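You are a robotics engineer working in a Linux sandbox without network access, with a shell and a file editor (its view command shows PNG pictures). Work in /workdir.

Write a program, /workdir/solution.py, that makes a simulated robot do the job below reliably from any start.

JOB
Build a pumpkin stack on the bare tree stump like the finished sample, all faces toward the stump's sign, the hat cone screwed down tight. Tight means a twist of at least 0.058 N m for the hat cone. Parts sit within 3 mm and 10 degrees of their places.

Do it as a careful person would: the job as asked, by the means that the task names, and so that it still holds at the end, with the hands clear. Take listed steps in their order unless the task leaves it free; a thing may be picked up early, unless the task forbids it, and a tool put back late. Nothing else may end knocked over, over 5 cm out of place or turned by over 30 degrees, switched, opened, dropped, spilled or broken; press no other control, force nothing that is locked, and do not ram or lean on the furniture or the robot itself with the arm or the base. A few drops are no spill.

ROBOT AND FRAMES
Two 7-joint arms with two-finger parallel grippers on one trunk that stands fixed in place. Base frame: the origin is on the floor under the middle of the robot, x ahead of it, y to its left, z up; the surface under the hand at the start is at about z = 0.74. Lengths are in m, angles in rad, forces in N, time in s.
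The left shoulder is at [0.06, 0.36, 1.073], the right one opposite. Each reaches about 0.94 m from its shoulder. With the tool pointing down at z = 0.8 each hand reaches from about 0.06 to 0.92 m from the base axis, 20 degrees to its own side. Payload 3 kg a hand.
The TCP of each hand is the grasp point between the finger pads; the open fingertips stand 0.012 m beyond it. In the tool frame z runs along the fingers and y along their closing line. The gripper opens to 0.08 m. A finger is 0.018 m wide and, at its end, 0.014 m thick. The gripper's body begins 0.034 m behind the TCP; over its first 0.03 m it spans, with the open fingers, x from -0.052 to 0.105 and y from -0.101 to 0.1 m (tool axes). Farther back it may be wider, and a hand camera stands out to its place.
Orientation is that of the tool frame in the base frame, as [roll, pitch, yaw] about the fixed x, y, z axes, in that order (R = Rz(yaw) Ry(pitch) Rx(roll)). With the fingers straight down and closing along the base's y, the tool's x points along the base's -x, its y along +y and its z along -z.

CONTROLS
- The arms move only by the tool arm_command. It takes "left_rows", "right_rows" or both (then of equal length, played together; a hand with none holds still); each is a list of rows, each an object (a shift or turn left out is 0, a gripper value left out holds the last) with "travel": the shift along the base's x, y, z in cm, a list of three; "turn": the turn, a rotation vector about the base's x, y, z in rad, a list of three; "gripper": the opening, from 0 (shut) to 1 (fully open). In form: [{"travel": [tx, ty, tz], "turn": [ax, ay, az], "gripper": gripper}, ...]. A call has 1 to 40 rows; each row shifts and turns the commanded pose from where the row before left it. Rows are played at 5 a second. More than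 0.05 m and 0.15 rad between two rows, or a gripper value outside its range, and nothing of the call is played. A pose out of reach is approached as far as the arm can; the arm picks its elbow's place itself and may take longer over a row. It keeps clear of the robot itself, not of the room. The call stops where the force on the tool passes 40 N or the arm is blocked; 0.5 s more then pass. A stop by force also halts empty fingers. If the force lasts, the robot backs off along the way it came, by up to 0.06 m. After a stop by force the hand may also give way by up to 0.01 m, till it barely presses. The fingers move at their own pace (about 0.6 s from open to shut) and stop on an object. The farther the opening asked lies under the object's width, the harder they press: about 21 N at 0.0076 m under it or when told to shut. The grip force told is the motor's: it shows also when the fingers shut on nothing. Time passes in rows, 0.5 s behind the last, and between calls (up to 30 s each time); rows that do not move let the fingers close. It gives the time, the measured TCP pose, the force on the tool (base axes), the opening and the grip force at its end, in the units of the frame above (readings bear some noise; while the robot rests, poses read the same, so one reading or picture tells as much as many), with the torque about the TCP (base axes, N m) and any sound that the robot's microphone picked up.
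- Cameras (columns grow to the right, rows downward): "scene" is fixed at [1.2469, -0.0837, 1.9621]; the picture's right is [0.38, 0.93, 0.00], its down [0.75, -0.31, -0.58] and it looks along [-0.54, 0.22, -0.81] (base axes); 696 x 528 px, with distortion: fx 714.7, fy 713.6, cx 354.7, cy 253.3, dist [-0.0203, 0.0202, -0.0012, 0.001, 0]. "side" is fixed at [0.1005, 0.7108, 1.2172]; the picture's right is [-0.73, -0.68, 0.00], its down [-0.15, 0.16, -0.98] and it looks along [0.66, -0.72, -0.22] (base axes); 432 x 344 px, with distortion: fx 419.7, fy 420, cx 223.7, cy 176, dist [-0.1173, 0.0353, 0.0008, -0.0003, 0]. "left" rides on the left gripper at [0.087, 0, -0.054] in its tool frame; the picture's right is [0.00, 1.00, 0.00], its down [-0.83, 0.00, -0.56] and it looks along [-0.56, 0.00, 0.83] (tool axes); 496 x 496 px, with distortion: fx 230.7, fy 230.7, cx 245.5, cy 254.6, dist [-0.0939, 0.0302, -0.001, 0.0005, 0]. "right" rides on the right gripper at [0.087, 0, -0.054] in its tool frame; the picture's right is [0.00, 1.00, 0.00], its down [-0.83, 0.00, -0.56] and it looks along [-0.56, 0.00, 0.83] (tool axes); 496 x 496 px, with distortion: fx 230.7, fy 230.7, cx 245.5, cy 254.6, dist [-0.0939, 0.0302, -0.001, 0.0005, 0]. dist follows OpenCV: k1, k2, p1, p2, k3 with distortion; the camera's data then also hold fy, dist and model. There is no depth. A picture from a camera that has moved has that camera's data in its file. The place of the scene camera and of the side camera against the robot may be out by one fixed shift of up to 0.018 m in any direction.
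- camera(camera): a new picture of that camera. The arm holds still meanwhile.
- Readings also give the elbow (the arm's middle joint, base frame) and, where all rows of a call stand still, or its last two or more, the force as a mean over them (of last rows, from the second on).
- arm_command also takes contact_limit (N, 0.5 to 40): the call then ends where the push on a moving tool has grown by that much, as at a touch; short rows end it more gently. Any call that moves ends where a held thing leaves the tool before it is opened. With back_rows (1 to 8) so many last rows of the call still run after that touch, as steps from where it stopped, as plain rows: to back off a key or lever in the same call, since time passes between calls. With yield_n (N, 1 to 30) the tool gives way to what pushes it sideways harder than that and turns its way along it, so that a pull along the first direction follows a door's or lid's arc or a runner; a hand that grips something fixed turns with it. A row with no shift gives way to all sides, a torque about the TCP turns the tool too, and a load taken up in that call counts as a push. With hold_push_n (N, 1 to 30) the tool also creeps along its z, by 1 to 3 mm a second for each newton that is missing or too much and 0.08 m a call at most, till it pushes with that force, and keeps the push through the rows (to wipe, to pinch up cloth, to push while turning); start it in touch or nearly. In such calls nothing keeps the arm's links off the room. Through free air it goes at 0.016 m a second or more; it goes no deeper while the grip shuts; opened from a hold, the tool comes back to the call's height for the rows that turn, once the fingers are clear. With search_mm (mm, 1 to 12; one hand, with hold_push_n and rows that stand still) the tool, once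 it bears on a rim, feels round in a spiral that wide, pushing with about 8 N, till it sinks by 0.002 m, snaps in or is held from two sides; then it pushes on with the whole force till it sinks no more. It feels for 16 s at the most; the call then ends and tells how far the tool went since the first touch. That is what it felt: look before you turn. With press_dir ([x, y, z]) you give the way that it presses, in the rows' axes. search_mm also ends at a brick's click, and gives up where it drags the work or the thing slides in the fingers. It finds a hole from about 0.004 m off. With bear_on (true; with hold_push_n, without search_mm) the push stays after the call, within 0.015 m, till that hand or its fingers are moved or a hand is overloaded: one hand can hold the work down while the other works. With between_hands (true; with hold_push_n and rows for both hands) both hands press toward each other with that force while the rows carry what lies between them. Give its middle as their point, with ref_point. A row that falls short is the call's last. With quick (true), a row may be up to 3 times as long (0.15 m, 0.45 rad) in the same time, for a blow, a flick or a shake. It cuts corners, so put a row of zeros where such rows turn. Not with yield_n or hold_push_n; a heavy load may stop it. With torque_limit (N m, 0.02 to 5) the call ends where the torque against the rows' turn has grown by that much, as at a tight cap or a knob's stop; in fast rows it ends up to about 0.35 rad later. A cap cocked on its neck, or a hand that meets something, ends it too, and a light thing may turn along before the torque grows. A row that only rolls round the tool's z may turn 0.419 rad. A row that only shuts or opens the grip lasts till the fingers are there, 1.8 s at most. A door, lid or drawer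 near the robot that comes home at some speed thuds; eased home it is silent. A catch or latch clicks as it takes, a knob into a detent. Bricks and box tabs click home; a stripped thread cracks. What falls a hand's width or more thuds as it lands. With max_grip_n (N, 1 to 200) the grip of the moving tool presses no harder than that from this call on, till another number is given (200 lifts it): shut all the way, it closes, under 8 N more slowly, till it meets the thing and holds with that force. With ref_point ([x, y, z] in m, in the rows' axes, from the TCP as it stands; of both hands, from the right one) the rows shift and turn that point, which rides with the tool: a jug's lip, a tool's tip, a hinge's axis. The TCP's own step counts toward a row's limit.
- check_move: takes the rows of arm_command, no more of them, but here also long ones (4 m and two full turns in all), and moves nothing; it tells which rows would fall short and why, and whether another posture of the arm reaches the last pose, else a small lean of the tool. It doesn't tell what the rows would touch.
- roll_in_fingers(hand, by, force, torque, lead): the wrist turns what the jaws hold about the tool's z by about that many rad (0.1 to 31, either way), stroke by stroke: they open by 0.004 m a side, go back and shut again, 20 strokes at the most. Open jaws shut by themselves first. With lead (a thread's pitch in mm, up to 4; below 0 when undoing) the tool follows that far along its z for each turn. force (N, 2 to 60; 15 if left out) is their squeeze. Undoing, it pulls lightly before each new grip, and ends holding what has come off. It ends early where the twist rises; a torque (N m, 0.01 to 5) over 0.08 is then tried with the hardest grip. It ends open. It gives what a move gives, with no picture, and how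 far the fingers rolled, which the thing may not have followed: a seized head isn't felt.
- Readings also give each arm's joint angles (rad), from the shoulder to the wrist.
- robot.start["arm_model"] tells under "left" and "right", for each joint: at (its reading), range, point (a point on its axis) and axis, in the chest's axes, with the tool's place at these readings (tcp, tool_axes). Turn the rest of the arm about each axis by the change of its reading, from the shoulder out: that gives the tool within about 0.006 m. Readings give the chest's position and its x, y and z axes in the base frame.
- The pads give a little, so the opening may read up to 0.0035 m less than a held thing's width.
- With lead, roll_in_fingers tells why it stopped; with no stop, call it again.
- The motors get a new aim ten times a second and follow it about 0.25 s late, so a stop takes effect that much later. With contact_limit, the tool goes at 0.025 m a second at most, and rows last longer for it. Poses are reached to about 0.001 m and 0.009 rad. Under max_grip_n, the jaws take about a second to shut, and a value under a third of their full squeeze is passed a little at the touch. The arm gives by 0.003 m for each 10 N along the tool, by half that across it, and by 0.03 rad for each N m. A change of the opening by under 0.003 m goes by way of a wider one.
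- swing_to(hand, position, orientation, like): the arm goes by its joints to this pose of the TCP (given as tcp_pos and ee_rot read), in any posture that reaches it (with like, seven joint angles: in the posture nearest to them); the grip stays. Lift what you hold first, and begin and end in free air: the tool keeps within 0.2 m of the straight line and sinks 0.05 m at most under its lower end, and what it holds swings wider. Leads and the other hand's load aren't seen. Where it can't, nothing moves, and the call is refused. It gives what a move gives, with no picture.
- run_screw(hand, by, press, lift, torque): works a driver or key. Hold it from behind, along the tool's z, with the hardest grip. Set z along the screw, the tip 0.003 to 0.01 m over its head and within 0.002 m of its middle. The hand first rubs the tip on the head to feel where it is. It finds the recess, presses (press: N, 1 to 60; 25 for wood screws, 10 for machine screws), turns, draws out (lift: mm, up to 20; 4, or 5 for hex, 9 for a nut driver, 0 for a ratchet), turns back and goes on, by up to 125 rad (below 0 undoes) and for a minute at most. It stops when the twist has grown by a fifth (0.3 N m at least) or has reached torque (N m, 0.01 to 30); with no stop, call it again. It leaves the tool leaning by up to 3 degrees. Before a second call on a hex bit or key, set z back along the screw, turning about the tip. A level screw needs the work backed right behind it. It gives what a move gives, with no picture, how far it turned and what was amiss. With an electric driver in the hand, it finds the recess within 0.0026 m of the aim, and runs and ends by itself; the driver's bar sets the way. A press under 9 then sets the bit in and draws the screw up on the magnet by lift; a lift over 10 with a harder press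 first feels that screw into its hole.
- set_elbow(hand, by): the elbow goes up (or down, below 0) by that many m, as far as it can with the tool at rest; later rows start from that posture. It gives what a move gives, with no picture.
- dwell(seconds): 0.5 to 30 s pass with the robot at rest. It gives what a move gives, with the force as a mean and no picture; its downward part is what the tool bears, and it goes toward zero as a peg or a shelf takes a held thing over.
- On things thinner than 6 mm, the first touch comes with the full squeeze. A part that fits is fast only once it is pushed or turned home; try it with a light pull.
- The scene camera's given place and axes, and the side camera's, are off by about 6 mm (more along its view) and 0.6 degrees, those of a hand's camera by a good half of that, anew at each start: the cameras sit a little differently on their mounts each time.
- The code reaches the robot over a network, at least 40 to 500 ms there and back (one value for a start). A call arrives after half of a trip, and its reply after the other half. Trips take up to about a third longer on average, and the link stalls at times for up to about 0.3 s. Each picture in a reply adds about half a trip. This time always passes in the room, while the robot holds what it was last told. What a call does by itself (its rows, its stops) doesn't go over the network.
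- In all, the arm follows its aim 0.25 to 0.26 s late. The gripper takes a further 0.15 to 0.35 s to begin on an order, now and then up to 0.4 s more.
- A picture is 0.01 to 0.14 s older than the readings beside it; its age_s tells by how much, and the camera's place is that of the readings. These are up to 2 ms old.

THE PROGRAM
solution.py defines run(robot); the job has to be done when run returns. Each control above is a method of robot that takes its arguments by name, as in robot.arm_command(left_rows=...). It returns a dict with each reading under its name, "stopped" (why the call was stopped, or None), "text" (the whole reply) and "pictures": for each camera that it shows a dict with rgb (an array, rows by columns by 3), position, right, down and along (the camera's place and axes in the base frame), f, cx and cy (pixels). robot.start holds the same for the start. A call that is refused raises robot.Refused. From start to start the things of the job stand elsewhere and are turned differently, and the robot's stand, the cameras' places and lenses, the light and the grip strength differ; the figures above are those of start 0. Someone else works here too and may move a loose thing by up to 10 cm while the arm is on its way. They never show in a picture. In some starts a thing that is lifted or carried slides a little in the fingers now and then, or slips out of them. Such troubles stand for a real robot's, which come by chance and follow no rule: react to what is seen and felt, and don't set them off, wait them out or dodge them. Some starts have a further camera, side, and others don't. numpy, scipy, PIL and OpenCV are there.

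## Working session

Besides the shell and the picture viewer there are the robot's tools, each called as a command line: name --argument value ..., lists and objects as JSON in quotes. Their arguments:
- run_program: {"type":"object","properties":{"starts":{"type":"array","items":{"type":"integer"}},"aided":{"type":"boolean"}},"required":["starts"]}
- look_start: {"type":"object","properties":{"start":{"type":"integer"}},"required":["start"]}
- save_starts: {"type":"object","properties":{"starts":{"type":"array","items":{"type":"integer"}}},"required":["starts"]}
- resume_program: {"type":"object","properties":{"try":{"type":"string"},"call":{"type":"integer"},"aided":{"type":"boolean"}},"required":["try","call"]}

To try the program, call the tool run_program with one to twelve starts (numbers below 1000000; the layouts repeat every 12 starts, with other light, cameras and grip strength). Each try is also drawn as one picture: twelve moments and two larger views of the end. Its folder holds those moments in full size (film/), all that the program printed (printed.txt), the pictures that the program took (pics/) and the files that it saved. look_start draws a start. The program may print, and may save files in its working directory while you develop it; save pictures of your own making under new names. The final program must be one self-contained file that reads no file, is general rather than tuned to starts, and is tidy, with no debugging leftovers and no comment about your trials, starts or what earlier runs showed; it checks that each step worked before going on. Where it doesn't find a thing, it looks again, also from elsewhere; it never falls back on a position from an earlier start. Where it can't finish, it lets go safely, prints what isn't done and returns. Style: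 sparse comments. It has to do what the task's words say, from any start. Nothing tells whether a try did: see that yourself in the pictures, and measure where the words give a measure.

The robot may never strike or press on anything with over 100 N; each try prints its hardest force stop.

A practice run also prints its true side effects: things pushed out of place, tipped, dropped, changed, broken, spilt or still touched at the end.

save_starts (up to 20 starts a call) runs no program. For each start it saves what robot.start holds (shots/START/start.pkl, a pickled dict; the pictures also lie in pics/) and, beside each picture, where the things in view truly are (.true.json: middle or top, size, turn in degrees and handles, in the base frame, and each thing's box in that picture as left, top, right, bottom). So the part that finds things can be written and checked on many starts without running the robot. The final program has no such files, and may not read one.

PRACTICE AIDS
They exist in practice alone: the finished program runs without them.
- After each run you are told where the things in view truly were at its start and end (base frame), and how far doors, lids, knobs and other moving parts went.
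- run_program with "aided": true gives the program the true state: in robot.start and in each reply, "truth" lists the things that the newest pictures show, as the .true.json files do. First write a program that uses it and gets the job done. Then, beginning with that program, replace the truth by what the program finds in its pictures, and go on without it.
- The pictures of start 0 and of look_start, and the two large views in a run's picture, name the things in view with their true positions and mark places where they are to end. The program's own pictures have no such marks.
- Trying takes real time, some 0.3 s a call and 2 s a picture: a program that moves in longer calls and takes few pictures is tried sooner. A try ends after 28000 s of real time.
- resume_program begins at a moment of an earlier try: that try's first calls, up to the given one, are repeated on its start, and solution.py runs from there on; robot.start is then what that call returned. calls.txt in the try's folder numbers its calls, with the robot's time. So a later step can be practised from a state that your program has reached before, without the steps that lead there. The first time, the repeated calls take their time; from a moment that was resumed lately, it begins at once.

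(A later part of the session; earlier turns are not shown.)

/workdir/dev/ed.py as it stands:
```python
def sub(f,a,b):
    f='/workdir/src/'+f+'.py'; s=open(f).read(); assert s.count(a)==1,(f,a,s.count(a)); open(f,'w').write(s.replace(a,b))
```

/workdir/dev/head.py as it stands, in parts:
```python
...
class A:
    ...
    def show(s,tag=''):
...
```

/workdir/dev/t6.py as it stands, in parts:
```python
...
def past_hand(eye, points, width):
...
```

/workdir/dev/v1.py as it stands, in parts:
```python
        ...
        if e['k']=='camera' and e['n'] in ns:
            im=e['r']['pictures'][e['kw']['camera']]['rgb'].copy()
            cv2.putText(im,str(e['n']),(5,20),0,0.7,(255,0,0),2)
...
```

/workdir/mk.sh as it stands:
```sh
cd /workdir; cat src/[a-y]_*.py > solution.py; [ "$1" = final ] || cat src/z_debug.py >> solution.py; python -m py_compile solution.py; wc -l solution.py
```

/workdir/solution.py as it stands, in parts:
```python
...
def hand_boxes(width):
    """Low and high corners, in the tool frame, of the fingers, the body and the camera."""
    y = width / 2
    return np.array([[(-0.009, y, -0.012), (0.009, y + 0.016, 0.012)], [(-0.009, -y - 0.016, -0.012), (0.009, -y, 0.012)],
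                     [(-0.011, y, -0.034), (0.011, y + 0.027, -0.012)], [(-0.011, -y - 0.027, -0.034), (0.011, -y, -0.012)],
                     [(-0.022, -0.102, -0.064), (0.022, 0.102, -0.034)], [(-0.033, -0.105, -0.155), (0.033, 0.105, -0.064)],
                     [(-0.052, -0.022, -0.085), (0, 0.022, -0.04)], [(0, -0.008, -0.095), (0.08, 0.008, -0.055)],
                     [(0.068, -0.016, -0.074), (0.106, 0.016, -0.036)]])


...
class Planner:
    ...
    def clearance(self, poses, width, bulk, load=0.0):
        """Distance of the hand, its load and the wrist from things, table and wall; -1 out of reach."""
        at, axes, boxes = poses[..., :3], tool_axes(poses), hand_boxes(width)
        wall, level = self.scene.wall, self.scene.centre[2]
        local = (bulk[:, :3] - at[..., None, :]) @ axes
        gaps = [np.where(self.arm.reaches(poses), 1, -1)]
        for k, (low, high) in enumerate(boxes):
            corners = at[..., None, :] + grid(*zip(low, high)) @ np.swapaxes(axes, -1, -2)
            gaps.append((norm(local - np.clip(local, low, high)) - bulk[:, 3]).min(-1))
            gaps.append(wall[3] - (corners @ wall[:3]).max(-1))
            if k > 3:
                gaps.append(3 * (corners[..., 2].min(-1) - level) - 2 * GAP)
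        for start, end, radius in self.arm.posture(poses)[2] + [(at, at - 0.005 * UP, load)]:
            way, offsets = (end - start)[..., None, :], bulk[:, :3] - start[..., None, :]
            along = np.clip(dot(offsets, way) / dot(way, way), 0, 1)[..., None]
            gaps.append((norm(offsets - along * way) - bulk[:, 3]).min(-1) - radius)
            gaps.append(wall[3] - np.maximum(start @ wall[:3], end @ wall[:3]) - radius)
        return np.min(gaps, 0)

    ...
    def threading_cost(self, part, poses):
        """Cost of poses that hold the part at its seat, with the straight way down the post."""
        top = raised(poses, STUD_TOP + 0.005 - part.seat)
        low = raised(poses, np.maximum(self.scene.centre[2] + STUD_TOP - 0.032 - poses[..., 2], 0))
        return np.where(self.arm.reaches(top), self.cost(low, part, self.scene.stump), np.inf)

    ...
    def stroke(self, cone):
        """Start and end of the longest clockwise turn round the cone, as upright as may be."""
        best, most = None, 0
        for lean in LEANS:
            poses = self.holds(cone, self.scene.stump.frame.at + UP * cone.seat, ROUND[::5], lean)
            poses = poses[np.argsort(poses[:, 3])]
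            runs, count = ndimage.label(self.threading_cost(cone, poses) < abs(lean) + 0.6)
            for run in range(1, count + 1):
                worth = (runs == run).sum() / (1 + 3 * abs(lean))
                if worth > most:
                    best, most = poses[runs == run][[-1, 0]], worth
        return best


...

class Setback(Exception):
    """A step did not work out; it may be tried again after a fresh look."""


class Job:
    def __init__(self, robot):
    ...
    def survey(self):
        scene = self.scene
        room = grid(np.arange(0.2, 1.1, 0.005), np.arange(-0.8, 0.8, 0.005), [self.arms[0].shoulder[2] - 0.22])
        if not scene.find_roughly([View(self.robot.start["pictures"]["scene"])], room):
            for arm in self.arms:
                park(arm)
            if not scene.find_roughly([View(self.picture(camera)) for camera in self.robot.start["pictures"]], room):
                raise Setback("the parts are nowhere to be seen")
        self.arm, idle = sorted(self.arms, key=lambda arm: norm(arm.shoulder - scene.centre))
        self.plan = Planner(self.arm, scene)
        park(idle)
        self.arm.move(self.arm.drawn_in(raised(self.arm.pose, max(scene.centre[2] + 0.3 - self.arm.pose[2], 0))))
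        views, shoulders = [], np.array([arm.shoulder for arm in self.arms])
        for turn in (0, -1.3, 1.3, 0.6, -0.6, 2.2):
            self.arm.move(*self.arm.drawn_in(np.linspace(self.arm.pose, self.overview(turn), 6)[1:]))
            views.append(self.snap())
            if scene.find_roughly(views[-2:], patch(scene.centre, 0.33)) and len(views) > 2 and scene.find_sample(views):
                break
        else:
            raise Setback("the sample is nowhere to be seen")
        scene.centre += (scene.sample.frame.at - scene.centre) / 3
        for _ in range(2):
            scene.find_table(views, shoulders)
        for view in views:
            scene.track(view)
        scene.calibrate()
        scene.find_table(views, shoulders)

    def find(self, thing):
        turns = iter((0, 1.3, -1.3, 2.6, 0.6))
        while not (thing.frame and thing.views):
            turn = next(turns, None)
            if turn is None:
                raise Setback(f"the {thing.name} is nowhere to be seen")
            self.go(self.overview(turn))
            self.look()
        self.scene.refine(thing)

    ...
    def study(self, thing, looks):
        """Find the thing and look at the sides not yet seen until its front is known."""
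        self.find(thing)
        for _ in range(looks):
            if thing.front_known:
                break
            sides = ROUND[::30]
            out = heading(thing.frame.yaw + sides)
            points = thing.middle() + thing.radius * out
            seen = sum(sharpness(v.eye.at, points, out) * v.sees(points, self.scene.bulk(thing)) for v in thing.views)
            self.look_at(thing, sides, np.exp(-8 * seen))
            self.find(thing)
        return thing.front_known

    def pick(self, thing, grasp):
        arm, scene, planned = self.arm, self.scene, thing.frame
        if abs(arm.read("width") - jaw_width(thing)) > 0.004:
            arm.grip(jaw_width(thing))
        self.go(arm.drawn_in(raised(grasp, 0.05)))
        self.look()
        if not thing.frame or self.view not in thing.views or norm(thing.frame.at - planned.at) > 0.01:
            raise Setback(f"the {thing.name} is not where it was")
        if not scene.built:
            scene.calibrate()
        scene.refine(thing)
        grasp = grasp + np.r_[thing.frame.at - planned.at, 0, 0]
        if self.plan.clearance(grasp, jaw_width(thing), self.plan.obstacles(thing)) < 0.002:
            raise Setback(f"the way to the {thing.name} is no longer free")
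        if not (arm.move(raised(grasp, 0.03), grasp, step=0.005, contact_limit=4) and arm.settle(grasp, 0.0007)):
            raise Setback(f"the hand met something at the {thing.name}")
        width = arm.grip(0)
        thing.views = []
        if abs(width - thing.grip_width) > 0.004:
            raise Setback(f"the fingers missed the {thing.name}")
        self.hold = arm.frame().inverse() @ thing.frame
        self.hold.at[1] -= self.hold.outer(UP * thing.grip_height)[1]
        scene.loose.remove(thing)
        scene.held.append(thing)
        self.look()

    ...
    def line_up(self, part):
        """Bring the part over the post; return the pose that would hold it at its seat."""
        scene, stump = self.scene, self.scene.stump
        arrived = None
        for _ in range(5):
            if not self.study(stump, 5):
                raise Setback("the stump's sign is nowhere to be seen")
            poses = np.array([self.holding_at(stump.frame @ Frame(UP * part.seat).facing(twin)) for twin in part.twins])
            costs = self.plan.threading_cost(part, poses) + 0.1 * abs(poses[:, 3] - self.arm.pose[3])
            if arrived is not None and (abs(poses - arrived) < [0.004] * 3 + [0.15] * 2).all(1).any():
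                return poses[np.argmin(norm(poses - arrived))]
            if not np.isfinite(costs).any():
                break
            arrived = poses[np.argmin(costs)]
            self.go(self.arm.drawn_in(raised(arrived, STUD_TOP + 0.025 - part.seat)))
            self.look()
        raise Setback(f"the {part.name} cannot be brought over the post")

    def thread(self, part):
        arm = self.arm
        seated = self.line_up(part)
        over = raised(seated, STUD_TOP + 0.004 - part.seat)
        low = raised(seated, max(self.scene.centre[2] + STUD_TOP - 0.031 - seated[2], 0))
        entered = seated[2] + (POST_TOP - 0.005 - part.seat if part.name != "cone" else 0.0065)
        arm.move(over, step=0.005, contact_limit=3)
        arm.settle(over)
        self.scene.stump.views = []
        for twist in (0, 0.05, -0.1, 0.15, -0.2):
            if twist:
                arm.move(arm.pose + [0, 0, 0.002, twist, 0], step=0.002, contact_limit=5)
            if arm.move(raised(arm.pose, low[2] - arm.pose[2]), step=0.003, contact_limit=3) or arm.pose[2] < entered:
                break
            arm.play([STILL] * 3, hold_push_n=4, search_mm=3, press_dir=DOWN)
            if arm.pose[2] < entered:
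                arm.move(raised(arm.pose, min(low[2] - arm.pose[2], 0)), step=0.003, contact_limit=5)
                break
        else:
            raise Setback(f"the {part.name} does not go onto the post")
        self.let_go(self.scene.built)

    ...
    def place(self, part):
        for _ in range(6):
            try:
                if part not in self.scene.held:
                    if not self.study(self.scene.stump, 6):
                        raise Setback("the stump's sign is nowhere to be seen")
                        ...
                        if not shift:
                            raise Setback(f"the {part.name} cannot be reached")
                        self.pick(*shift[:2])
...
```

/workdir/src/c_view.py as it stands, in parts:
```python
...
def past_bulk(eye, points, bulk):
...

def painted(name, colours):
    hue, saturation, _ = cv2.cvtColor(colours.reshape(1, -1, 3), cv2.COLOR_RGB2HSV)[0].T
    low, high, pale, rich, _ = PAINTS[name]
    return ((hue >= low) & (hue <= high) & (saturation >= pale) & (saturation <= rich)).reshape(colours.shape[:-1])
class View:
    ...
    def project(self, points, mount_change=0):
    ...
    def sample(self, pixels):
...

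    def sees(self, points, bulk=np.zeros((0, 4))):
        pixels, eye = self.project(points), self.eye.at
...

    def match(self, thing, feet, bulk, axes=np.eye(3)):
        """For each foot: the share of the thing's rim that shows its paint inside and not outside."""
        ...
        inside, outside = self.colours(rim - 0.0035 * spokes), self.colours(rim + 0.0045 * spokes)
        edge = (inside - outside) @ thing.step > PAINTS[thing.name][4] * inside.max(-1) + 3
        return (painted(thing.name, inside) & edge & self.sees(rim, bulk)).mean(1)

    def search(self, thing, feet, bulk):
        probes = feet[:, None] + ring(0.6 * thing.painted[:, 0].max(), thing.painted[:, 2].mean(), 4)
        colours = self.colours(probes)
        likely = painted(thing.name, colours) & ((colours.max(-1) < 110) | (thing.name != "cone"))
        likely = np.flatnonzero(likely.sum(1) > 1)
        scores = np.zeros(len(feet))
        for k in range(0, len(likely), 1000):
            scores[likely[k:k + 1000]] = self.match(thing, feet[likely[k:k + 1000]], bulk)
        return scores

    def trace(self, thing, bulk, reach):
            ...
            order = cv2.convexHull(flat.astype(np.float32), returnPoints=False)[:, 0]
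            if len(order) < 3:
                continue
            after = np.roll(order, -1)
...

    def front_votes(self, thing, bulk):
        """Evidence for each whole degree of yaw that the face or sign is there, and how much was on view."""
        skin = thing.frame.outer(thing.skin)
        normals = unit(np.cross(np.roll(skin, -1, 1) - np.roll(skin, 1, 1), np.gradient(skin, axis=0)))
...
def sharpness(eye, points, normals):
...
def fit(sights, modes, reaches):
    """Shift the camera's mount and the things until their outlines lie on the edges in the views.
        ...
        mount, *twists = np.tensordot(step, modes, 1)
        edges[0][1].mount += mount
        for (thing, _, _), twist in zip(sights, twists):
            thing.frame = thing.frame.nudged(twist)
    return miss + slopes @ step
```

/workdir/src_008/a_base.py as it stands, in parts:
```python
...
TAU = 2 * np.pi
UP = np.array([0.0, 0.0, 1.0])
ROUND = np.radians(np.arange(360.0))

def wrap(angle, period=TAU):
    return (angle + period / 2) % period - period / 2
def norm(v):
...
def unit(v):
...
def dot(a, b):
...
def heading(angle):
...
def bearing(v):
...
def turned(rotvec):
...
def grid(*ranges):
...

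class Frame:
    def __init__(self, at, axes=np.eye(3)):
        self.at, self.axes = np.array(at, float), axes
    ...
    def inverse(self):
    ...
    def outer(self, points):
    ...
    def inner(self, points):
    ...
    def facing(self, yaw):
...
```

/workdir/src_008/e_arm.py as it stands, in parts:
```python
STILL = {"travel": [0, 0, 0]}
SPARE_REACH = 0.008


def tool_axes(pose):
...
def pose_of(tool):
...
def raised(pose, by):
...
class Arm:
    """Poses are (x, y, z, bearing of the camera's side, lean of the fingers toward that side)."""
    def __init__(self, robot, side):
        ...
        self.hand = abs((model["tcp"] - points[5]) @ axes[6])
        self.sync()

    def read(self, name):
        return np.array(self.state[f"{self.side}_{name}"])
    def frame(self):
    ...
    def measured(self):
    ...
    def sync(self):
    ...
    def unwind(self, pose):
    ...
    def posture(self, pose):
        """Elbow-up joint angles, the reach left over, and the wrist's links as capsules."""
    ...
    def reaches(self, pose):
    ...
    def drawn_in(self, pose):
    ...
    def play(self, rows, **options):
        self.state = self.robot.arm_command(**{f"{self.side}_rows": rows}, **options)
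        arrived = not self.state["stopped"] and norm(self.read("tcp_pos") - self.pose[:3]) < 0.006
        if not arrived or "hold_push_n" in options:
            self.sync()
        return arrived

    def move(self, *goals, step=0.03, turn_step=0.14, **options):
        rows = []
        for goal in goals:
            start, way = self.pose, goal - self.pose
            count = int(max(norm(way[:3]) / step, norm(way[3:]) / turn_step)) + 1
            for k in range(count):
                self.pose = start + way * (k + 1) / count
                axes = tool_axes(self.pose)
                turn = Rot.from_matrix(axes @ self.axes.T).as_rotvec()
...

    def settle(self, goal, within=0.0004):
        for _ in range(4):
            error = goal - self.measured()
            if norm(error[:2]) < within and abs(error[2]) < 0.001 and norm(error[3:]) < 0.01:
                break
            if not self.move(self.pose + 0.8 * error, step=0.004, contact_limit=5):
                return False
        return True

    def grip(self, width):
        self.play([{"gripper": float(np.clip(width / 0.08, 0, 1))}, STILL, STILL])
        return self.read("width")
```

```bash
cd /workdir/dev; python - <<'EOF'
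from ed import *
sub('a_base','''def wrap(angle''','''class Setback(Exception):
    """A step did not work out; it may be tried again after a fresh look."""


def wrap(angle''')
sub('a_base','''class Frame:
    def __init__(self, at, axes=np.eye(3)):''','''class Frame:
    def __init__(self, at, axes=np.eye(3)):''')
EOF
cat > ../src/b_things.py <<'EOF'
POST_TOP, STUD_TOP = 0.146, 0.158
LOWEST_GRIP = 0.0175
DARK = (-0.35, -0.35, -0.3)
NO_BULK = np.zeros((0, 4))
# Range of hue in degrees, range of saturation, least relative step at the rim.
PAINTS = {"orange": (8, 29, 0.66, 1, 0.2), "green": (70, 140, 0.3, 1, 0.2), "purple": (240, 305, 0.25, 1, 0.2),
          "yellow": (37, 68, 0.28, 1, 0.25), "wood": (23, 42, 0.3, 0.72, 0.1), "black": (0, 360, 0, 0.5, 0.5),
          "plaster": (22, 45, 0.2, 0.62, 0)}


def ring(radius, z, count=48):
    return heading(np.linspace(0, TAU, count, endpoint=False)) * radius + UP * z


def lathe(*profile):
    return np.concatenate([ring(radius, z) for radius, z in profile])


def square(width, *levels):
    return grid([-width / 2, width / 2], [-width / 2, width / 2], levels)


def balls(size, z, radius=0.0, count=1):
    return np.c_[ring(radius, z, count), np.full(count, size)]


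class Thing:
    """A shape round the z axis with its foot at the origin and its front toward x.

    Outlines are convex point sets, each with the colour step from outside to inside it; later
    ones cover earlier ones. The paints are those of the first outlines. The bulk is a set of
    balls that blocks sight and motion. The tumble is the tilt at which it may lie after a fall.
    """

    def __init__(self, name, paints, outlines, bulk, grip=(0, 0), folds=1, tumble=0.0):
        self.name, self.paints, self.upright = name, paints, (outlines, np.concatenate(bulk), grip)
        self.radius, self.height = outlines[0][0][:, 0].max(), outlines[len(paints) - 1][0][:, 2].max()
        self.twins, self.tumble, self.seat = ROUND[::360 // folds], tumble, 0.0
        self.frame, self.views, self.front_known, self.fallen = None, [], False, False
        self.lay(0)

    def lay(self, tilt):
        """Take the shape that the thing has at rest with its top tipped so far toward x."""
        outlines, bulk, grip = self.upright
        if tilt:
            (body, step), axes = outlines[0], turned([0, tilt, 0])
            waist = axes[:, 2] * body[body[:, 0] > 0.95 * self.radius, 2].mean()
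            rest = Frame([-waist[0], 0, -min((shape @ axes[2]).min() for shape, _ in outlines)], axes)
            outlines, bulk = [(rest.outer(body), step)], np.c_[rest.outer(bulk[:, :3]), bulk[:, 3]]
            grip = max(rest.at[2] + waist[2], LOWEST_GRIP), 2 * self.radius - 0.001
        shown = 0 if tilt else len(self.paints) - 1
        self.tilt, self.outlines, self.bulk, (self.grip_height, self.grip_width) = tilt, outlines, bulk, grip
        self.paint, (self.painted, self.step) = self.paints[shown], outlines[shown]

    def rests(self):
        yaws = ROUND[::15] if self.tumble < np.pi else [0]
        return [(0, 0)] + [(self.tumble, yaw) for yaw in yaws if self.fallen]

    def plain(self, points):
        return np.ones(len(points), bool)


class Pumpkin(Thing):
    def __init__(self, paint, radius, height, step, hole_step):
        def girth(u):
            return radius * (1 - 0.3 * abs(u) ** 2.66)

        u = np.sin(np.linspace(-1.4, 1.4, 15)) / np.sin(1.4)
        outlines = [(lathe(*zip(girth(u), (1 + u) * height / 2)), step), (square(0.0087, height), hole_step)]
        grip = max(height / 2 + 0.002, LOWEST_GRIP), 2 * radius - 0.002
        super().__init__(f"{paint} pumpkin", [paint], outlines, [balls(radius, height / 2)], grip, tumble=TAU / 4)
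        u = np.linspace(-0.1, 0.65, 12)[:, None]
        self.skin = np.stack([ring(girth(v), (1 + v) * height / 2, 360) for v in u[:, 0]])
        self.front = (u > 0) & (abs(abs(wrap(ROUND)) - 0.335) < 0.22 * (1 - u / 0.55))

    def plain(self, points):
        """Whether points lie off the face, whose dark edges would pass for the outline."""
        return (abs(bearing(points)) > 0.72) | (points[:, 2] > 0.8 * self.height) | bool(self.tilt)

    def marked(self, colours, seen):
        paint = np.maximum(colours @ (self.step - np.mean(self.step)), 0)
        paint = np.where(seen, paint, np.median(paint[seen]))
        return 2 * (1 - (paint + 2) / (ndimage.grey_closing(paint, (1, 41), mode="wrap") + 2))


class Stump(Thing):
    def __init__(self):
        outlines = [(lathe((0.0497, 0), (0.0426, 0.03)), DARK), (lathe((0.0426, 0.03)), (1, 0, -1)),
                    (square(0.0078, 0.03, POST_TOP), DARK)]
        bulk = [balls(0.019, 0.013, 0.033, 12)] + [balls(0.0065, z) for z in np.linspace(0.03, 0.152, 13)]
        super().__init__("stump", ["black", "wood"], outlines, bulk, (STUD_TOP + 0.002, 0.006))
        z = np.array([0.005, 0.007, 0.009, 0.017, 0.019, 0.021])[:, None]
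        self.skin = np.stack([ring(0.0497 - 0.237 * v, v, 360) for v in z[:, 0]])
        self.front = (z > 0.013) * np.clip(37.5 - np.degrees(abs(wrap(ROUND))), 0, 1)

    @staticmethod
    def marked(colours, seen):
        light = colours[..., 1:].mean(-1)
        bark = light[:3].min(0)
        rise = ndimage.grey_closing(np.where(seen, light - bark, 0), (1, 27), mode="wrap")
        return rise / np.maximum(ndimage.maximum_filter(rise, (1, 13), mode="wrap"), 1.6 * bark + 4)


def make_parts():
    brim = [(lathe((0.028, 0), (0.028, 0.004)), DARK), (lathe((0.0148, 0.004), (0.0148, 0.014)), (0.6, 0.4, -1)),
            (square(0.0086, 0.014), (-0.5, -0.5, 0.5))]
    brim_bulk = [balls(0.008, 0, 0.022, 10), balls(0.017, 0.003)]
    cone = [(lathe((0.0144, 0), (0.014, 0.0126), (0.0014, 0.05)), DARK)]
    cone_bulk = [balls(0.016, 0.008), balls(0.011, 0.027), balls(0.007, 0.044)]
    return [Pumpkin("orange", 0.0283, 0.040, (0.92, -0.78, -0.38), (-0.6, -0.3, -0.1)),
            Pumpkin("green", 0.0241, 0.034, (-0.68, 1.12, -0.68), DARK),
            Pumpkin("purple", 0.0203, 0.0286, (0.12, -1.08, 0.72), DARK),
            Thing("hat brim", ["black", "yellow"], brim, brim_bulk, (0.0185, 0.029), folds=4, tumble=np.pi),
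            Thing("hat cone", ["black"], cone, cone_bulk, (0.018, 0.028), folds=12, tumble=1.92)]


def stacked(things):
    """Give each thing its seat in the stack and return the whole stack as one thing."""
    outlines, bulk, seat = [], [], 0.0
    for thing in things:
        outlines += [(shape + UP * seat, step) for shape, step in thing.outlines[:len(thing.paints)]]
        bulk.append(thing.bulk + [0, 0, seat, 0.002])
        thing.seat, seat = seat, seat + thing.height
    return Thing("sample", things[0].paints, outlines, bulk)


def bulk_of(things):
    return np.concatenate([np.c_[t.frame.outer(t.bulk[:, :3]), t.bulk[:, 3]] for t in things if t.frame] + [NO_BULK])


EOF
python - <<'EOF'
from ed import *
sub('c_view','''def painted(name, colours):''','''def painted(paint, colours):''')
sub('c_view','''PAINTS[name]''','''PAINTS[paint]''')
sub('c_view','''bulk=np.zeros((0, 4))''','''bulk=NO_BULK''')
sub('c_view','''PAINTS[thing.name][4]''','''PAINTS[thing.paint][4]''')
sub('c_view','''(painted(thing.name, inside)''','''(painted(thing.paint, inside)''')
sub('c_view','''    def match(self, thing, feet, bulk, axes=np.eye(3)):''','''    def match(self, thing, feet, bulk, axes):''')
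sub('c_view','''    def search(self, thing, feet, bulk):
        probes = feet[:, None] + ring(0.6 * thing.painted[:, 0].max(), thing.painted[:, 2].mean(), 4)
        colours = self.colours(probes)
        likely = painted(thing.name, colours) & ((colours.max(-1) < 110) | (thing.name != "cone"))
        likely = np.flatnonzero(likely.sum(1) > 1)
        scores = np.zeros(len(feet))
        for k in range(0, len(likely), 1000):
            scores[likely[k:k + 1000]] = self.match(thing, feet[likely[k:k + 1000]], bulk)
        return scores
''','''    def paint_share(self, thing, feet, axes, count):
        """For each foot: the share of points within the thing that show its paint."""
        probes = thing.painted[(np.arange(count) * 0.618 % 1 * len(thing.painted)).astype(int)]
        colours = self.colours(feet[..., None, :] + (0.8 * probes + 0.2 * thing.painted.mean(0)) @ axes.T)
        return (painted(thing.paint, colours) & ((colours.max(-1) < 140) | (thing.paint != "black"))).mean(-1)

    def search(self, thing, feet, bulk=NO_BULK, axes=np.eye(3)):
        likely = np.flatnonzero(self.paint_share(thing, feet, axes, 5) > 0.3)
        scores = np.zeros(len(feet))
        for k in range(0, len(likely), 1000):
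            scores[likely[k:k + 1000]] = self.match(thing, feet[likely[k:k + 1000]], bulk, axes)
        return scores
''')
sub('c_view','''            if len(order) < 3:
                continue''','''            if len(order) < 3 or np.ptp(flat, axis=0).max() < 2 * reach or len(shape) == 4 and reach > 5:
                continue''')
EOF
cat > ../src/d_scene.py <<'EOF'
NEARBY = grid(np.linspace(-0.009, 0.009, 7), np.linspace(-0.009, 0.009, 7), [0])
ALONG_TABLE = 0.01 * np.eye(6)[:2]


def peak(spots, scores):
    best = spots[np.argmax(scores)]
    return spots[(scores >= 0.95 * scores.max()) & (norm(spots - best) < 0.015)].mean(0)


def patch(centre, half, step=0.003):
    return centre + grid(np.arange(-half, half, step), np.arange(-half, half, step), [0])


def fit_alone(thing, views, bulk, twists, reaches):
    fit([(thing, views, bulk)], np.stack([np.zeros_like(twists), twists], 1), reaches)


def locate(thing, views, spots, bulk, needed):
    """Put the thing where and as the views show it best, if they show it well enough."""
    found, lying = False, thing.tilt
    for tilt, yaw in thing.rests():
        thing.lay(tilt)
        scores = np.mean([view.search(thing, spots, bulk, turned(UP * yaw)) for view in views], 0)
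        if scores.max() > needed:
            thing.frame = Frame(peak(spots, scores)).facing(yaw)
            found, lying, needed = True, tilt, scores.max() + 0.04 * (not tilt)
    thing.lay(lying)
    return found


def read_sign(stump, bulk):
    votes, shown = sum(view.front_votes(stump, stump.frame, bulk) for view in stump.views)
    best = np.argmax(votes)
    near = votes[(best + np.arange(-10, 11)) % 360]
    if votes[best] > max(0.1, 0.55 * shown[best]) and near[10] - max(near[0], near[-1]) > 0.02:
        between = 0.5 * (near[9] - near[11]) / (near[9] - 2 * near[10] + near[11] - 1e-9)
        stump.frame, stump.front_known = stump.frame.facing(stump.frame.yaw + np.radians(best + between)), True


def read_hole(part, bulk):
    """Turn the part so that its square hole lies as in the views; False if the hole does not show."""
    corners, rim = 0, part.frame.outer(ring(0.0052, part.height, 360))
    for view in part.views:
        shade = view.sample(view.project(rim)[None])[0] @ part.outlines[-1][1]
        corners -= view.sees(rim, bulk).all() * (shade * np.exp(4j * ROUND)).mean()
    if abs(corners) > 2:
        part.frame = part.frame.facing(part.frame.yaw + np.angle(corners) / 4)
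    return abs(corners) > 2


def face_side(pumpkin, frame, views, bulk, by_exclusion=False):
    """Quarter turns from the frame's x to the side with the eyes, or None if the views leave it open."""
    votes, shown = sum(view.front_votes(pumpkin, frame, bulk) for view in views)[:, ::90]
    second, best = np.argsort(votes)[-2:]
    seen = votes[best] > max(0.05, 0.25 * shown[best], votes[second] + 0.05)
    return best if seen or by_exclusion and votes[second] < -0.12 and votes[best] > -0.01 else None


def read_face(pumpkin, bulk):
    side = face_side(pumpkin, pumpkin.frame, pumpkin.views, bulk, by_exclusion=not pumpkin.fallen)
    flipped = pumpkin.frame @ Frame(UP * pumpkin.height, turned([np.pi, 0, 0]))
    if side is not None:
        pumpkin.frame, pumpkin.front_known = pumpkin.frame.facing(pumpkin.frame.yaw + side * TAU / 4), True
    elif pumpkin.fallen and face_side(pumpkin, flipped, pumpkin.views, bulk) is not None:
        pumpkin.lay(np.pi)


def in_hand(part, view, hold):
    """Where a held part shows in the tool frame, given where it was last."""
    part.frame, tool = view.tool @ hold, hold.inverse()
    slides = np.c_[tool.axes.T * [[0.002], [0.0005], [0.002]], np.zeros((3, 3))]
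    turns = [0.03 * np.r_[np.cross(tool.at, tool.axes[:, 1]), tool.axes[:, 1]], np.r_[0, 0, 0, 0.1 * UP]]
    fit_alone(part, [view], NO_BULK, slides, (16, 10, 6))
    fit_alone(part, [view], NO_BULK, np.r_[slides, turns], (4, 2.5, 2))
    return view.tool.inverse() @ part.frame


class Scene:
    def __init__(self):
        self.stump, self.parts = Stump(), make_parts()
        self.brim, self.cone = self.parts[-2:]
        self.sample = stacked([self.stump] + self.parts)
        self.loose, self.held, self.built = [self.stump] + self.parts, [], []
        self.centre = self.spots = self.sides = self.wall = None

    def assign(self, thing, group):
        for old in (self.loose, self.held, self.built):
            if thing in old:
                old.remove(thing)
        group.append(thing)
        thing.views = []

    def lose(self, thing):
        self.assign(thing, self.loose)
        thing.front_known = False
        if thing is not self.stump:
            thing.frame, thing.fallen = None, True

    def bulk(self, *without):
        for part in self.built:
            part.frame = self.stump.frame and self.stump.frame @ Frame(UP * part.seat)
        return bulk_of(t for t in [self.sample] + self.loose + self.held + self.built if t not in without)

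    def margin(self, points):
        return (self.sides[:, 3] - points @ self.sides[:, :3].T).min(-1)

    def room(self, thing, spots):
        others = [t for t in [self.sample] + self.loose if t.frame and t is not thing]
        return np.min([norm(spots - t.frame.at) - t.radius for t in others] + [np.ones(len(spots))], 0) - thing.radius

    def find_roughly(self, views, spots):
        """Place the work area from how large the coloured things look."""
        places = []
        for view, thing in itertools.product(views, [self.stump] + self.parts[:-1]):
            if locate(thing, [view], spots, NO_BULK, 0.8):
                fit_alone(thing, [view], NO_BULK, 0.1 * np.eye(6)[:3], (5, 3, 2))
                places.append(thing.frame.at)
                thing.frame = None
        if len(places) > 1:
            middle = np.median(places, 0)
            self.centre = np.r_[np.mean([p for p in places if norm(p - middle) < 0.3] + [middle], 0)[:2], middle[2]]
        return len(places) > 1

    def find_table(self, views, shoulders):
        """Fit a rectangle to the bright top; the side with plaster beyond it stands at the wall."""
        angles, reach = ROUND[::2], np.arange(0.05, 0.34, 0.004)
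        out, aside = heading(angles)[:, None, None], np.linspace(-0.11, 0.11, 23)[:, None, None]
        points = self.centre + out * reach[:, None] + np.cross(UP, out) * aside
        steps = 0
        for view in views:
            light = np.log(view.colours(points)[..., 0] + 30)
            steps += (np.clip(light[..., :-2] - light[..., 2:], -0.1, 0.15) * view.sees(points)[..., 1:-1]).mean(1)
        four = np.argmax(steps.max(1).reshape(4, -1).sum(0)) + np.arange(4) * 45
        normals, spans = heading(angles[four]), reach[1:-1][steps[four].argmax(1)]
        self.sides = np.c_[normals, normals @ self.centre + spans]
        self.centre = self.centre + spans @ normals / 2
        spots = patch(self.centre, 0.3)
        self.spots = spots[self.margin(spots) > 0]

        def plaster(side):
            plane = grid([side[3] - side[:3] @ self.centre + 0.04], np.linspace(-0.15, 0.15, 9), [0, 0.03, 0.06, 0.09])
            plane = Frame(self.centre).facing(bearing(side)).outer(plane)
            hits = sum((painted("plaster", view.colours(plane)) & view.sees(plane)).sum() for view in views)
            return hits / (sum(view.sees(plane).sum() for view in views) + 5)

        far = [side for side in self.sides if (shoulders @ side[:3] < side[3]).all()]
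        self.wall = max(far, key=plaster) + [0, 0, 0, 0.02]

    def find_sample(self, views):
        """The sample stands where several of its layers show on one axis."""
        spots = patch(self.centre, 0.4)
        spots = spots[self.room(self.sample, spots) > -0.01]
        layers = np.array([[view.search(t, spots + UP * t.seat) for t in [self.stump] + self.parts[:-1] if not t.tilt]
                           for view in views])
        scores = (layers.sum(1) - layers.max(1)).max(0)
        if scores.max() > 0.8:
            self.sample.frame, self.sample.views = Frame(peak(spots, scores)), []
        return scores.max() > 0.8

    def open_share(self, thing):
        """How much of its rim a thing can show past what is stacked on it."""
        return 0.65 if thing is self.sample or thing is self.stump and self.built else 1

    def in_place(self, thing, view):
        """True if the view shows the thing where it was, False if it shows that place empty, else None."""
        bulk, share = self.bulk(thing, *self.built * (thing is self.stump)), self.open_share(thing)
        shown = view.sees(thing.frame.outer(thing.painted), bulk).mean()
        if view.match(thing, thing.frame.at + NEARBY, bulk, thing.frame.axes).max() > share * max(0.4, 0.55 * shown):
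            return True
        return False if shown > 0.75 else None

    def track(self, view):
        for thing in self.loose + [self.sample]:
            there = bool(thing.frame) and self.in_place(thing, view)
            if there:
                thing.views.append(view)
            elif thing is not self.sample:
                spots = self.spots[self.room(thing, self.spots) > -0.008]
                needed = self.open_share(thing) * (0.9 if there is None else 0.7)
                if locate(thing, [view], spots, self.bulk(thing, *self.built * (thing is self.stump)), needed):
                    thing.views, thing.front_known = [view], False
                elif there is not None:
                    thing.views = []
            elif there is not None:
                self.find_sample([view])

    def calibrate(self):
        """Fit the camera's seat on the hand and the table's height along with all places."""
        things = [t for t in [self.sample] + self.loose if t.frame]
        modes = np.zeros((7 + 2 * len(things), 1 + len(things), 6))
        modes[:6, 0] = np.diag([0.004] * 3 + [0.008] * 3)
        modes[6, 1:, 2] = 0.02
        for k in range(len(things)):
            modes[7 + 2 * k:9 + 2 * k, 1 + k] = ALONG_TABLE
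        fit([(t, [] if t.fallen else t.views, self.bulk(t)) for t in things], modes, (7, 4, 2.5, 2))
        self.centre[2] = self.spots[:, 2] = self.sample.frame.at[2]

    def refine(self, thing):
        bulk = self.bulk(thing)
        if thing.fallen:
            locate(thing, thing.views[-4:], patch(thing.frame.at, 0.024), bulk, 0)
            thing.front_known = False
        twists = np.r_[ALONG_TABLE, [np.r_[0, 0, 0, 0.2 * np.sin(thing.tilt) * UP]]]
        fit_alone(thing, thing.views[-1:], bulk, twists, (8, 4, 2))
        latest = thing.frame
        fit_alone(thing, thing.views[-6:], bulk, twists, (4, 2))
        if norm(thing.views[-1].project(latest.at) - thing.views[-1].project(thing.frame.at)) > 2:
            thing.frame, thing.views = latest, thing.views[-1:]
        if thing is self.stump:
            read_sign(thing, bulk)
        elif thing is self.cone or thing.tilt:
            thing.front_known = True
        elif thing is self.brim:
            thing.front_known |= read_hole(thing, bulk)
        elif read_hole(thing, bulk):
            read_face(thing, bulk)
            thing.front_known |= bool(thing.tilt)


EOF
python - <<'EOF'
from ed import *
sub('c_view','''    def front_votes(self, thing, bulk):''','''    def front_votes(self, thing, frame, bulk):''')
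sub('c_view','''        skin = thing.frame.outer(thing.skin)''','''        skin = frame.outer(thing.skin)''')
sub('c_view','''        edges[0][1].mount += mount
''','''        for _, view, _ in edges[:1]:
            view.mount += mount
''')
sub('c_view','''    return miss + slopes @ step
''','')
sub('e_arm','''        self.sync()

    def read(''','''        self.gripped = 0.0
        self.sync()

    def read(''')
sub('e_arm','''        self.state = self.robot.arm_command(**{f"{self.side}_rows": rows}, **options)
        arrived = not self.state["stopped"] and norm(self.read("tcp_pos") - self.pose[:3]) < 0.006
        if not arrived or "hold_push_n" in options:
            self.sync()
        return arrived
''','''        try:
            self.state = self.robot.arm_command(**{f"{self.side}_rows": rows}, **options)
        except self.robot.Refused as refusal:
            self.sync()
            raise Setback(f"a move was refused: {refusal}") from refusal
        pushing = "hold_push_n" in options
        arrived = not self.state["stopped"] and (pushing or norm(self.read("tcp_pos") - self.pose[:3]) < 0.008)
        if pushing or not arrived:
            self.sync()
        if self.read("width") < self.gripped / 2:
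            self.gripped = 0.0
            raise Setback("the fingers have lost their hold")
        return arrived
''')
sub('e_arm','''    def settle(self, goal, within=0.0004):
        for _ in range(4):
            error = goal - self.measured()
            if norm(error[:2]) < within and abs(error[2]) < 0.001 and norm(error[3:]) < 0.01:
                break
            if not self.move(self.pose + 0.8 * error, step=0.004, contact_limit=5):
                return False
        return True

    def grip(self, width):
        self.play([{"gripper": float(np.clip(width / 0.08, 0, 1))}, STILL, STILL])
        return self.read("width")
''','''    def settle(self, goal, height=0.012):
        """Come down on the goal in steps, each making up for the errors of those before."""
        offset = 0
        for aim in raised(goal, [height, 0.008, 0.004, 0]):
            if not self.move(aim + offset, step=0.005, contact_limit=4):
                return False
            offset += 0.7 * np.clip(aim - self.measured(), -ERROR_BOUND, ERROR_BOUND)
        return True

    def open(self, width):
        self.gripped = 0.0
        self.play([{"gripper": float(min(width / 0.08, 1))}, STILL, STILL])

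    def shut_on(self, width, **options):
        shut = self.play([{"gripper": 0}, STILL, STILL], **options)
        if shut and abs(self.read("width") - width) < 0.004:
            self.gripped = width
        return bool(self.gripped)

    def twist(self):
        moments = []
        for _ in range(6):
            self.play([STILL])
            moments.append(self.read("moment")[2])
        return np.mean(moments)
''')
sub('e_arm','''SPARE_REACH = 0.008
''','''SPARE_REACH = 0.008
ERROR_BOUND = np.array([0.003, 0.003, 0.001, 0.02, 0.02])
''')
EOF
cat > ../src/f_plan.py <<'EOF'
LEANS = np.array([0, 0.14, -0.14, 0.28, -0.28, 0.4, -0.4, 0.52, 0.64, 0.76, 0.88])
ROLL_LEAN, ROLL_LENGTH = 0.8, 0.08
TRAVEL_HEIGHT = 0.25
GAP = 0.006
# How far the stud may reach up between the fingers before it meets the palm.
FINGER_DEPTH = 0.031


def hand_boxes(width):
    """Low and high corners, in the tool frame, of the fingers, the body and the camera."""
    y = width / 2
    finger = np.array([[(-0.009, y, -0.012), (0.009, y + 0.016, 0.012)],
                       [(-0.011, y, -0.034), (0.011, y + 0.027, -0.012)]])
    body = [[(-0.022, -0.102, -0.064), (0.022, 0.102, -0.034)], [(-0.033, -0.105, -0.155), (0.033, 0.105, -0.064)],
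            [(-0.052, -0.022, -0.085), (0, 0.022, -0.04)], [(0, -0.008, -0.095), (0.08, 0.008, -0.055)],
            [(0.068, -0.016, -0.074), (0.106, 0.016, -0.036)]]
    return np.r_[finger, np.sort(finger * [1, -1, 1], 1), body]


def jaw_width(thing):
    return min(thing.grip_width + 0.024, 0.08)


class Planner:
    def __init__(self, arm, scene):
        self.arm, self.scene, self.gap = arm, scene, GAP
        self.random = np.random.default_rng(0)

    def obstacles(self, *without):
        scene = self.scene
        return scene.bulk(*without, *scene.held, *(scene.built if scene.stump in without else []))

    def clearance(self, poses, width, bulk, load=0.0):
        """Distance of the hand, its load and the wrist from things, table and wall; -1 out of reach."""
        at, axes = poses[..., :3], tool_axes(poses)
        wall, level = self.scene.wall, self.scene.centre[2]
        local = (bulk[:, :3] - at[..., None, :]) @ axes
        gaps = [np.where(self.arm.reaches(poses), 1, -1)]
        for k, (low, high) in enumerate(hand_boxes(width)):
            corners = at[..., None, :] + grid(*zip(low, high)) @ np.swapaxes(axes, -1, -2)
            gaps.append((norm(local - np.clip(local, low, high)) - bulk[:, 3]).min(-1))
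            gaps.append(wall[3] - (corners @ wall[:3]).max(-1))
            if k > 3:
                gaps.append(3 * (corners[..., 2].min(-1) - level) - 2 * GAP)
        for start, end, radius in self.arm.posture(poses)[2] + [(at, at - 0.005 * UP, load)]:
            way, offsets = (end - start)[..., None, :], bulk[:, :3] - start[..., None, :]
            along = np.clip(dot(offsets, way) / dot(way, way), 0, 1)[..., None]
            gaps.append((norm(offsets - along * way) - bulk[:, 3]).min(-1) - radius)
            gaps.append(wall[3] - np.maximum(start @ wall[:3], end @ wall[:3]) - radius)
        return np.min(gaps, 0)

    def ascent(self, poses):
        rise = np.maximum(self.scene.centre[2] + TRAVEL_HEIGHT - poses[..., 2], 0)
        return self.arm.drawn_in([raised(poses, share * rise) for share in (0.15, 0.35, 0.55, 0.75, 1)])

    def access(self, poses, width, bulk, load=0.0):
        gaps = self.clearance(poses, width, bulk, load)
        free = gaps > 0
        if free.any():
            gaps[free] = np.minimum(gaps[free], self.clearance(self.ascent(poses[free]), width, bulk, load).min(0))
        return gaps

    def route(self, goal, width, load):
        """Waypoints up and across to a high goal: straight, or by way of a turn far from the wall."""
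        up = self.ascent(self.arm.pose)
        start = up[-1]
        hub = self.scene.centre + UP * (TRAVEL_HEIGHT + 0.03) - 0.06 * self.scene.wall[:3]
        for stops in ([start, goal], [start, np.r_[hub, start[3:]], np.r_[hub, goal[3:]], goal]):
            legs = [np.linspace(a, b, int(max(norm((b - a)[:3]) / 0.025, norm((b - a)[3:]) / 0.13)) + 2)[1:]
                    for a, b in zip(stops, stops[1:])]
            path = self.arm.drawn_in(np.concatenate([[start]] + legs))
            gaps = self.clearance(path, width, self.obstacles(), load)
            if gaps[np.argmax(gaps > 0):].min() > 0:
                return np.r_[up, path[1:]]
        raise Setback("there is no free way for the arm")

    def cost(self, poses, thing, *without):
        gaps = self.access(poses, jaw_width(thing), self.obstacles(thing, *without), min(thing.radius, 0.028))
        return np.where(gaps > self.gap, abs(poses[..., 4]) + 40 * np.maximum(0.025 - gaps, 0), np.inf)

    def holds(self, thing, feet, bearings, leans):
        bearings, leans = np.broadcast_arrays(bearings, leans)
        over_a_ledge = thing in (self.scene.brim, self.scene.stump) and not thing.tilt
        at = feet + UP * (thing.grip_height + 0.004 * over_a_ledge * np.minimum(abs(leans), 0.6)[..., None])
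        return self.arm.unwind(np.concatenate([at, bearings[..., None], leans[..., None]], -1))

    def threading_cost(self, part, poses):
        """Cost of poses that hold the part at its seat, with the straight way down the post."""
        top = raised(poses, STUD_TOP + 0.005 - part.seat)
        low = raised(poses, np.maximum(self.scene.centre[2] + STUD_TOP - FINGER_DEPTH - poses[..., 2], 0))
        return np.where(self.arm.reaches(top), self.cost(low, part, self.scene.stump), np.inf)

    def grasp(self, thing, for_use=False):
        """The best grasp; for use, one that also lets the thing be threaded on or, if it lies, rolled upright."""
        bearings = thing.frame.yaw + ROUND[::180] if 0 < thing.tilt < np.pi else ROUND[::5]
        leans = [LEANS.min()] if for_use and thing.tilt else LEANS
        poses = self.holds(thing, thing.frame.at, *grid(bearings, leans).T)
        costs = self.cost(poses, thing)
        poses, costs = poses[np.isfinite(costs)], costs[np.isfinite(costs)]
        if for_use and len(poses) and not thing.tilt:
            stump = self.scene.stump.frame
            bearings = poses[:, 3:4] + stump.yaw - thing.frame.yaw + thing.twins
            seated = [self.holds(thing, stump.at + UP * thing.seat, bearings + play, poses[:, 4:]) for play in (-0.1, 0.1)]
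            costs += np.maximum(*(self.threading_cost(thing, poses) for poses in seated)).min(1)
            costs += 0.1 * abs(wrap(poses[:, 3] - thing.frame.yaw, TAU / len(thing.twins)))
        return poses[np.argmin(costs)] if np.isfinite(costs).any() else None

    def places(self, thing, grasp):
        """Free places where a thing so grasped can be set down, the handiest first."""
        scene, before = self.scene, thing.frame
        spots = patch(np.r_[before.at[:2], scene.centre[2]], 0.3, 0.015)
        spots = spots[(scene.margin(spots) > 0.05) & (scene.room(thing, spots) > 0.015)]
        if thing is scene.stump:
            order, turns = np.argsort(norm(spots - before.at))[:60], np.zeros(1)
        else:
            upright = self.holds(thing, spots[:, None], np.tile(ROUND[::30], (len(spots), 1)), 0)
            handy = (self.clearance(upright, jaw_width(thing), scene.bulk(thing)) > 0.015).mean(1)
            handy += 5 * np.minimum(scene.room(thing, spots), 0.05)
            order, turns = np.argsort(norm(spots - before.at) - handy)[:30], wrap(ROUND[::30])
        poses = self.holds(thing, spots[order, None], np.tile(grasp[3] + turns, (len(order), 1)), grasp[4])
        costs = self.cost(poses, thing) + 0.05 * abs(turns)
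        return [Frame(spot).facing(before.yaw + turns[k]) for spot, row in zip(spots[order], costs)
                for k in np.argsort(row)[:np.isfinite(row).sum()]]

    def shift(self, thing, wanted):
        """The thing, a grasp on it and a new place for it, after which wanted() holds with room to spare."""
        before, grasp = thing.frame, self.grasp(thing)
        places = [] if grasp is None else self.places(thing, grasp)
        self.gap = 2 * GAP
        try:
            for thing.frame in places:
                if wanted():
                    return thing, grasp, thing.frame
        finally:
            thing.frame, self.gap = before, GAP
        return None

    def make_way(self, part):
        def graspable():
            return self.grasp(part) is not None

        def usable():
            return self.grasp(part, for_use=True) is not None

        def turned_round():
            return abs(wrap(part.frame.yaw - yaw)) > 1.5

        yaw, plan = part.frame.yaw, None
        if graspable() and not part.front_known:
            plan = self.shift(part, turned_round)
        elif graspable():
            plan = self.shift(part, usable) or self.shift(self.scene.stump, usable) or self.shift(part, graspable)
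        for other in sorted((t for t in self.scene.loose if t.frame and t is not part),
                            key=lambda t: norm(t.frame.at - part.frame.at)):
            if not plan:
                place, other.frame = other.frame, None
                in_the_way = graspable()
                other.frame = place
                plan = in_the_way and self.shift(other, graspable)
        if not plan:
            raise Setback(f"the {part.name} cannot be reached")
        return plan

    def rolling_start(self, part):
        """A pose from which the held part can be rolled away from the camera's side."""
        spots = patch(self.scene.centre, 0.15, 0.025)
        starts = self.holds(part, spots[:, None] + 0.006 * UP, np.tile(ROUND[::20], (len(spots), 1)), ROLL_LEAN)
        poses = np.stack([starts] * 3)
        poses[..., :3] -= np.multiply.outer([0, ROLL_LENGTH / 2, ROLL_LENGTH], heading(starts[..., 3]))
        margins = self.scene.margin(poses[..., :3])
        costs = np.where(margins > 0.04, self.cost(poses, part) - 3 * margins, np.inf).max(0)
        if not np.isfinite(costs).any():
            raise Setback(f"there is no room to roll the {part.name} upright")
        return starts.reshape(-1, 5)[np.argmin(costs)]

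    def viewpoint(self, eye, things, points, normals, weights, width, load):
        """A pose from which the hand's camera, at eye in the tool frame, sees the points on the things well."""
        count, middle = 1500, points.mean(0)
        draw = self.random.uniform([0, 0.5, 0.13, -0.6, -0.45], [TAU, 1.3, 0.33, 0.6, 0.6], (count, 5))
        around, rise, distance, skew, lean = draw.T
        eyes = middle + (heading(around) * np.cos(rise)[:, None] + UP * np.sin(rise)[:, None]) * distance[:, None]
        poses = np.c_[eyes, around + skew, lean]
        axes = tool_axes(poses)
        poses[:, :3] -= axes @ eye.at
        poses = self.arm.unwind(poses)
        framed = np.concatenate([t.frame.outer(ring(t.radius, z, 8)) for t in things for z in (0, t.height)])
        local = (framed - poses[:, None, :3]) @ axes
        ahead = eye.inner(local)
        shown = past_hand(eye.at, local, width) & past_bulk(eye.at, local, np.array([[0, 0, 0, 1.2 * load]]))
        shown &= abs(ahead[..., :2]).max(-1) < 0.85 * ahead[..., 2]
        worth = (sharpness(eyes[:, None], points, normals).clip(0, 0.5) * weights + 0.01) * shown.mean(1)[:, None] ** 6
        good = np.flatnonzero(shown.any(1) & self.arm.reaches(poses))
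        good = good[self.access(poses[good], width, self.obstacles(), load) > 0.02]
        others = self.scene.bulk(*things, *self.scene.held, *self.scene.built)
        effort = 1 + 0.05 * abs(poses[:, 3] - self.arm.pose[3]) + 0.2 * abs(lean) - (poses[:, 2] - middle[2])
        scores = [worth[k] @ past_bulk(eyes[k], points, others) / effort[k] for k in good]
        return poses[good[np.argmax(scores)]] if len(good) else None

    def stroke(self):
        """Start and end of the longest clockwise turn round the cone, as upright as may be."""
        best, most, cone = None, 0, self.scene.cone
        for lean in LEANS:
            poses = self.holds(cone, self.scene.stump.frame.at + UP * cone.seat, ROUND[::5], lean)
            poses = poses[np.argsort(poses[:, 3])]
            runs, count = ndimage.label(self.threading_cost(cone, poses) < abs(lean) + 0.6)
            for run in range(1, count + 1):
                worth = ((runs == run).sum() - 6) / (1 + 3 * abs(lean))
                if worth > most:
                    best, most = poses[runs == run][[-1, 0]], worth
        if best is None:
            raise Setback("there is no room to turn the hat cone")
        return best


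EOF
cat > ../src/g_job.py <<'EOF'
DOWN = [0, 0, -1]
BEAR_DOWN = {"hold_push_n": 12, "press_dir": DOWN}
TIGHT = 2 * 0.058
THREAD_PITCH, THREAD_LENGTH = 0.001, 0.0045
ATTEMPTS = 14


def park(arm):
    arm.move(arm.unwind([*(arm.shoulder + [0.3, 0.1 * arm.shoulder[1], 0.18]), np.pi, 0]))


class Job:
    def __init__(self, robot):
        self.robot, self.scene, self.mount = robot, Scene(), np.zeros(6)
        self.arms = [Arm(robot, "left"), Arm(robot, "right")]
        self.arm = self.plan = self.hold = self.view = None
        self.done = []

    @property
    def load(self):
        return min(sum(thing.radius for thing in self.scene.held), 0.028)

    def picture(self, camera):
        return self.robot.camera(camera=camera)["pictures"][camera]

    def snap(self):
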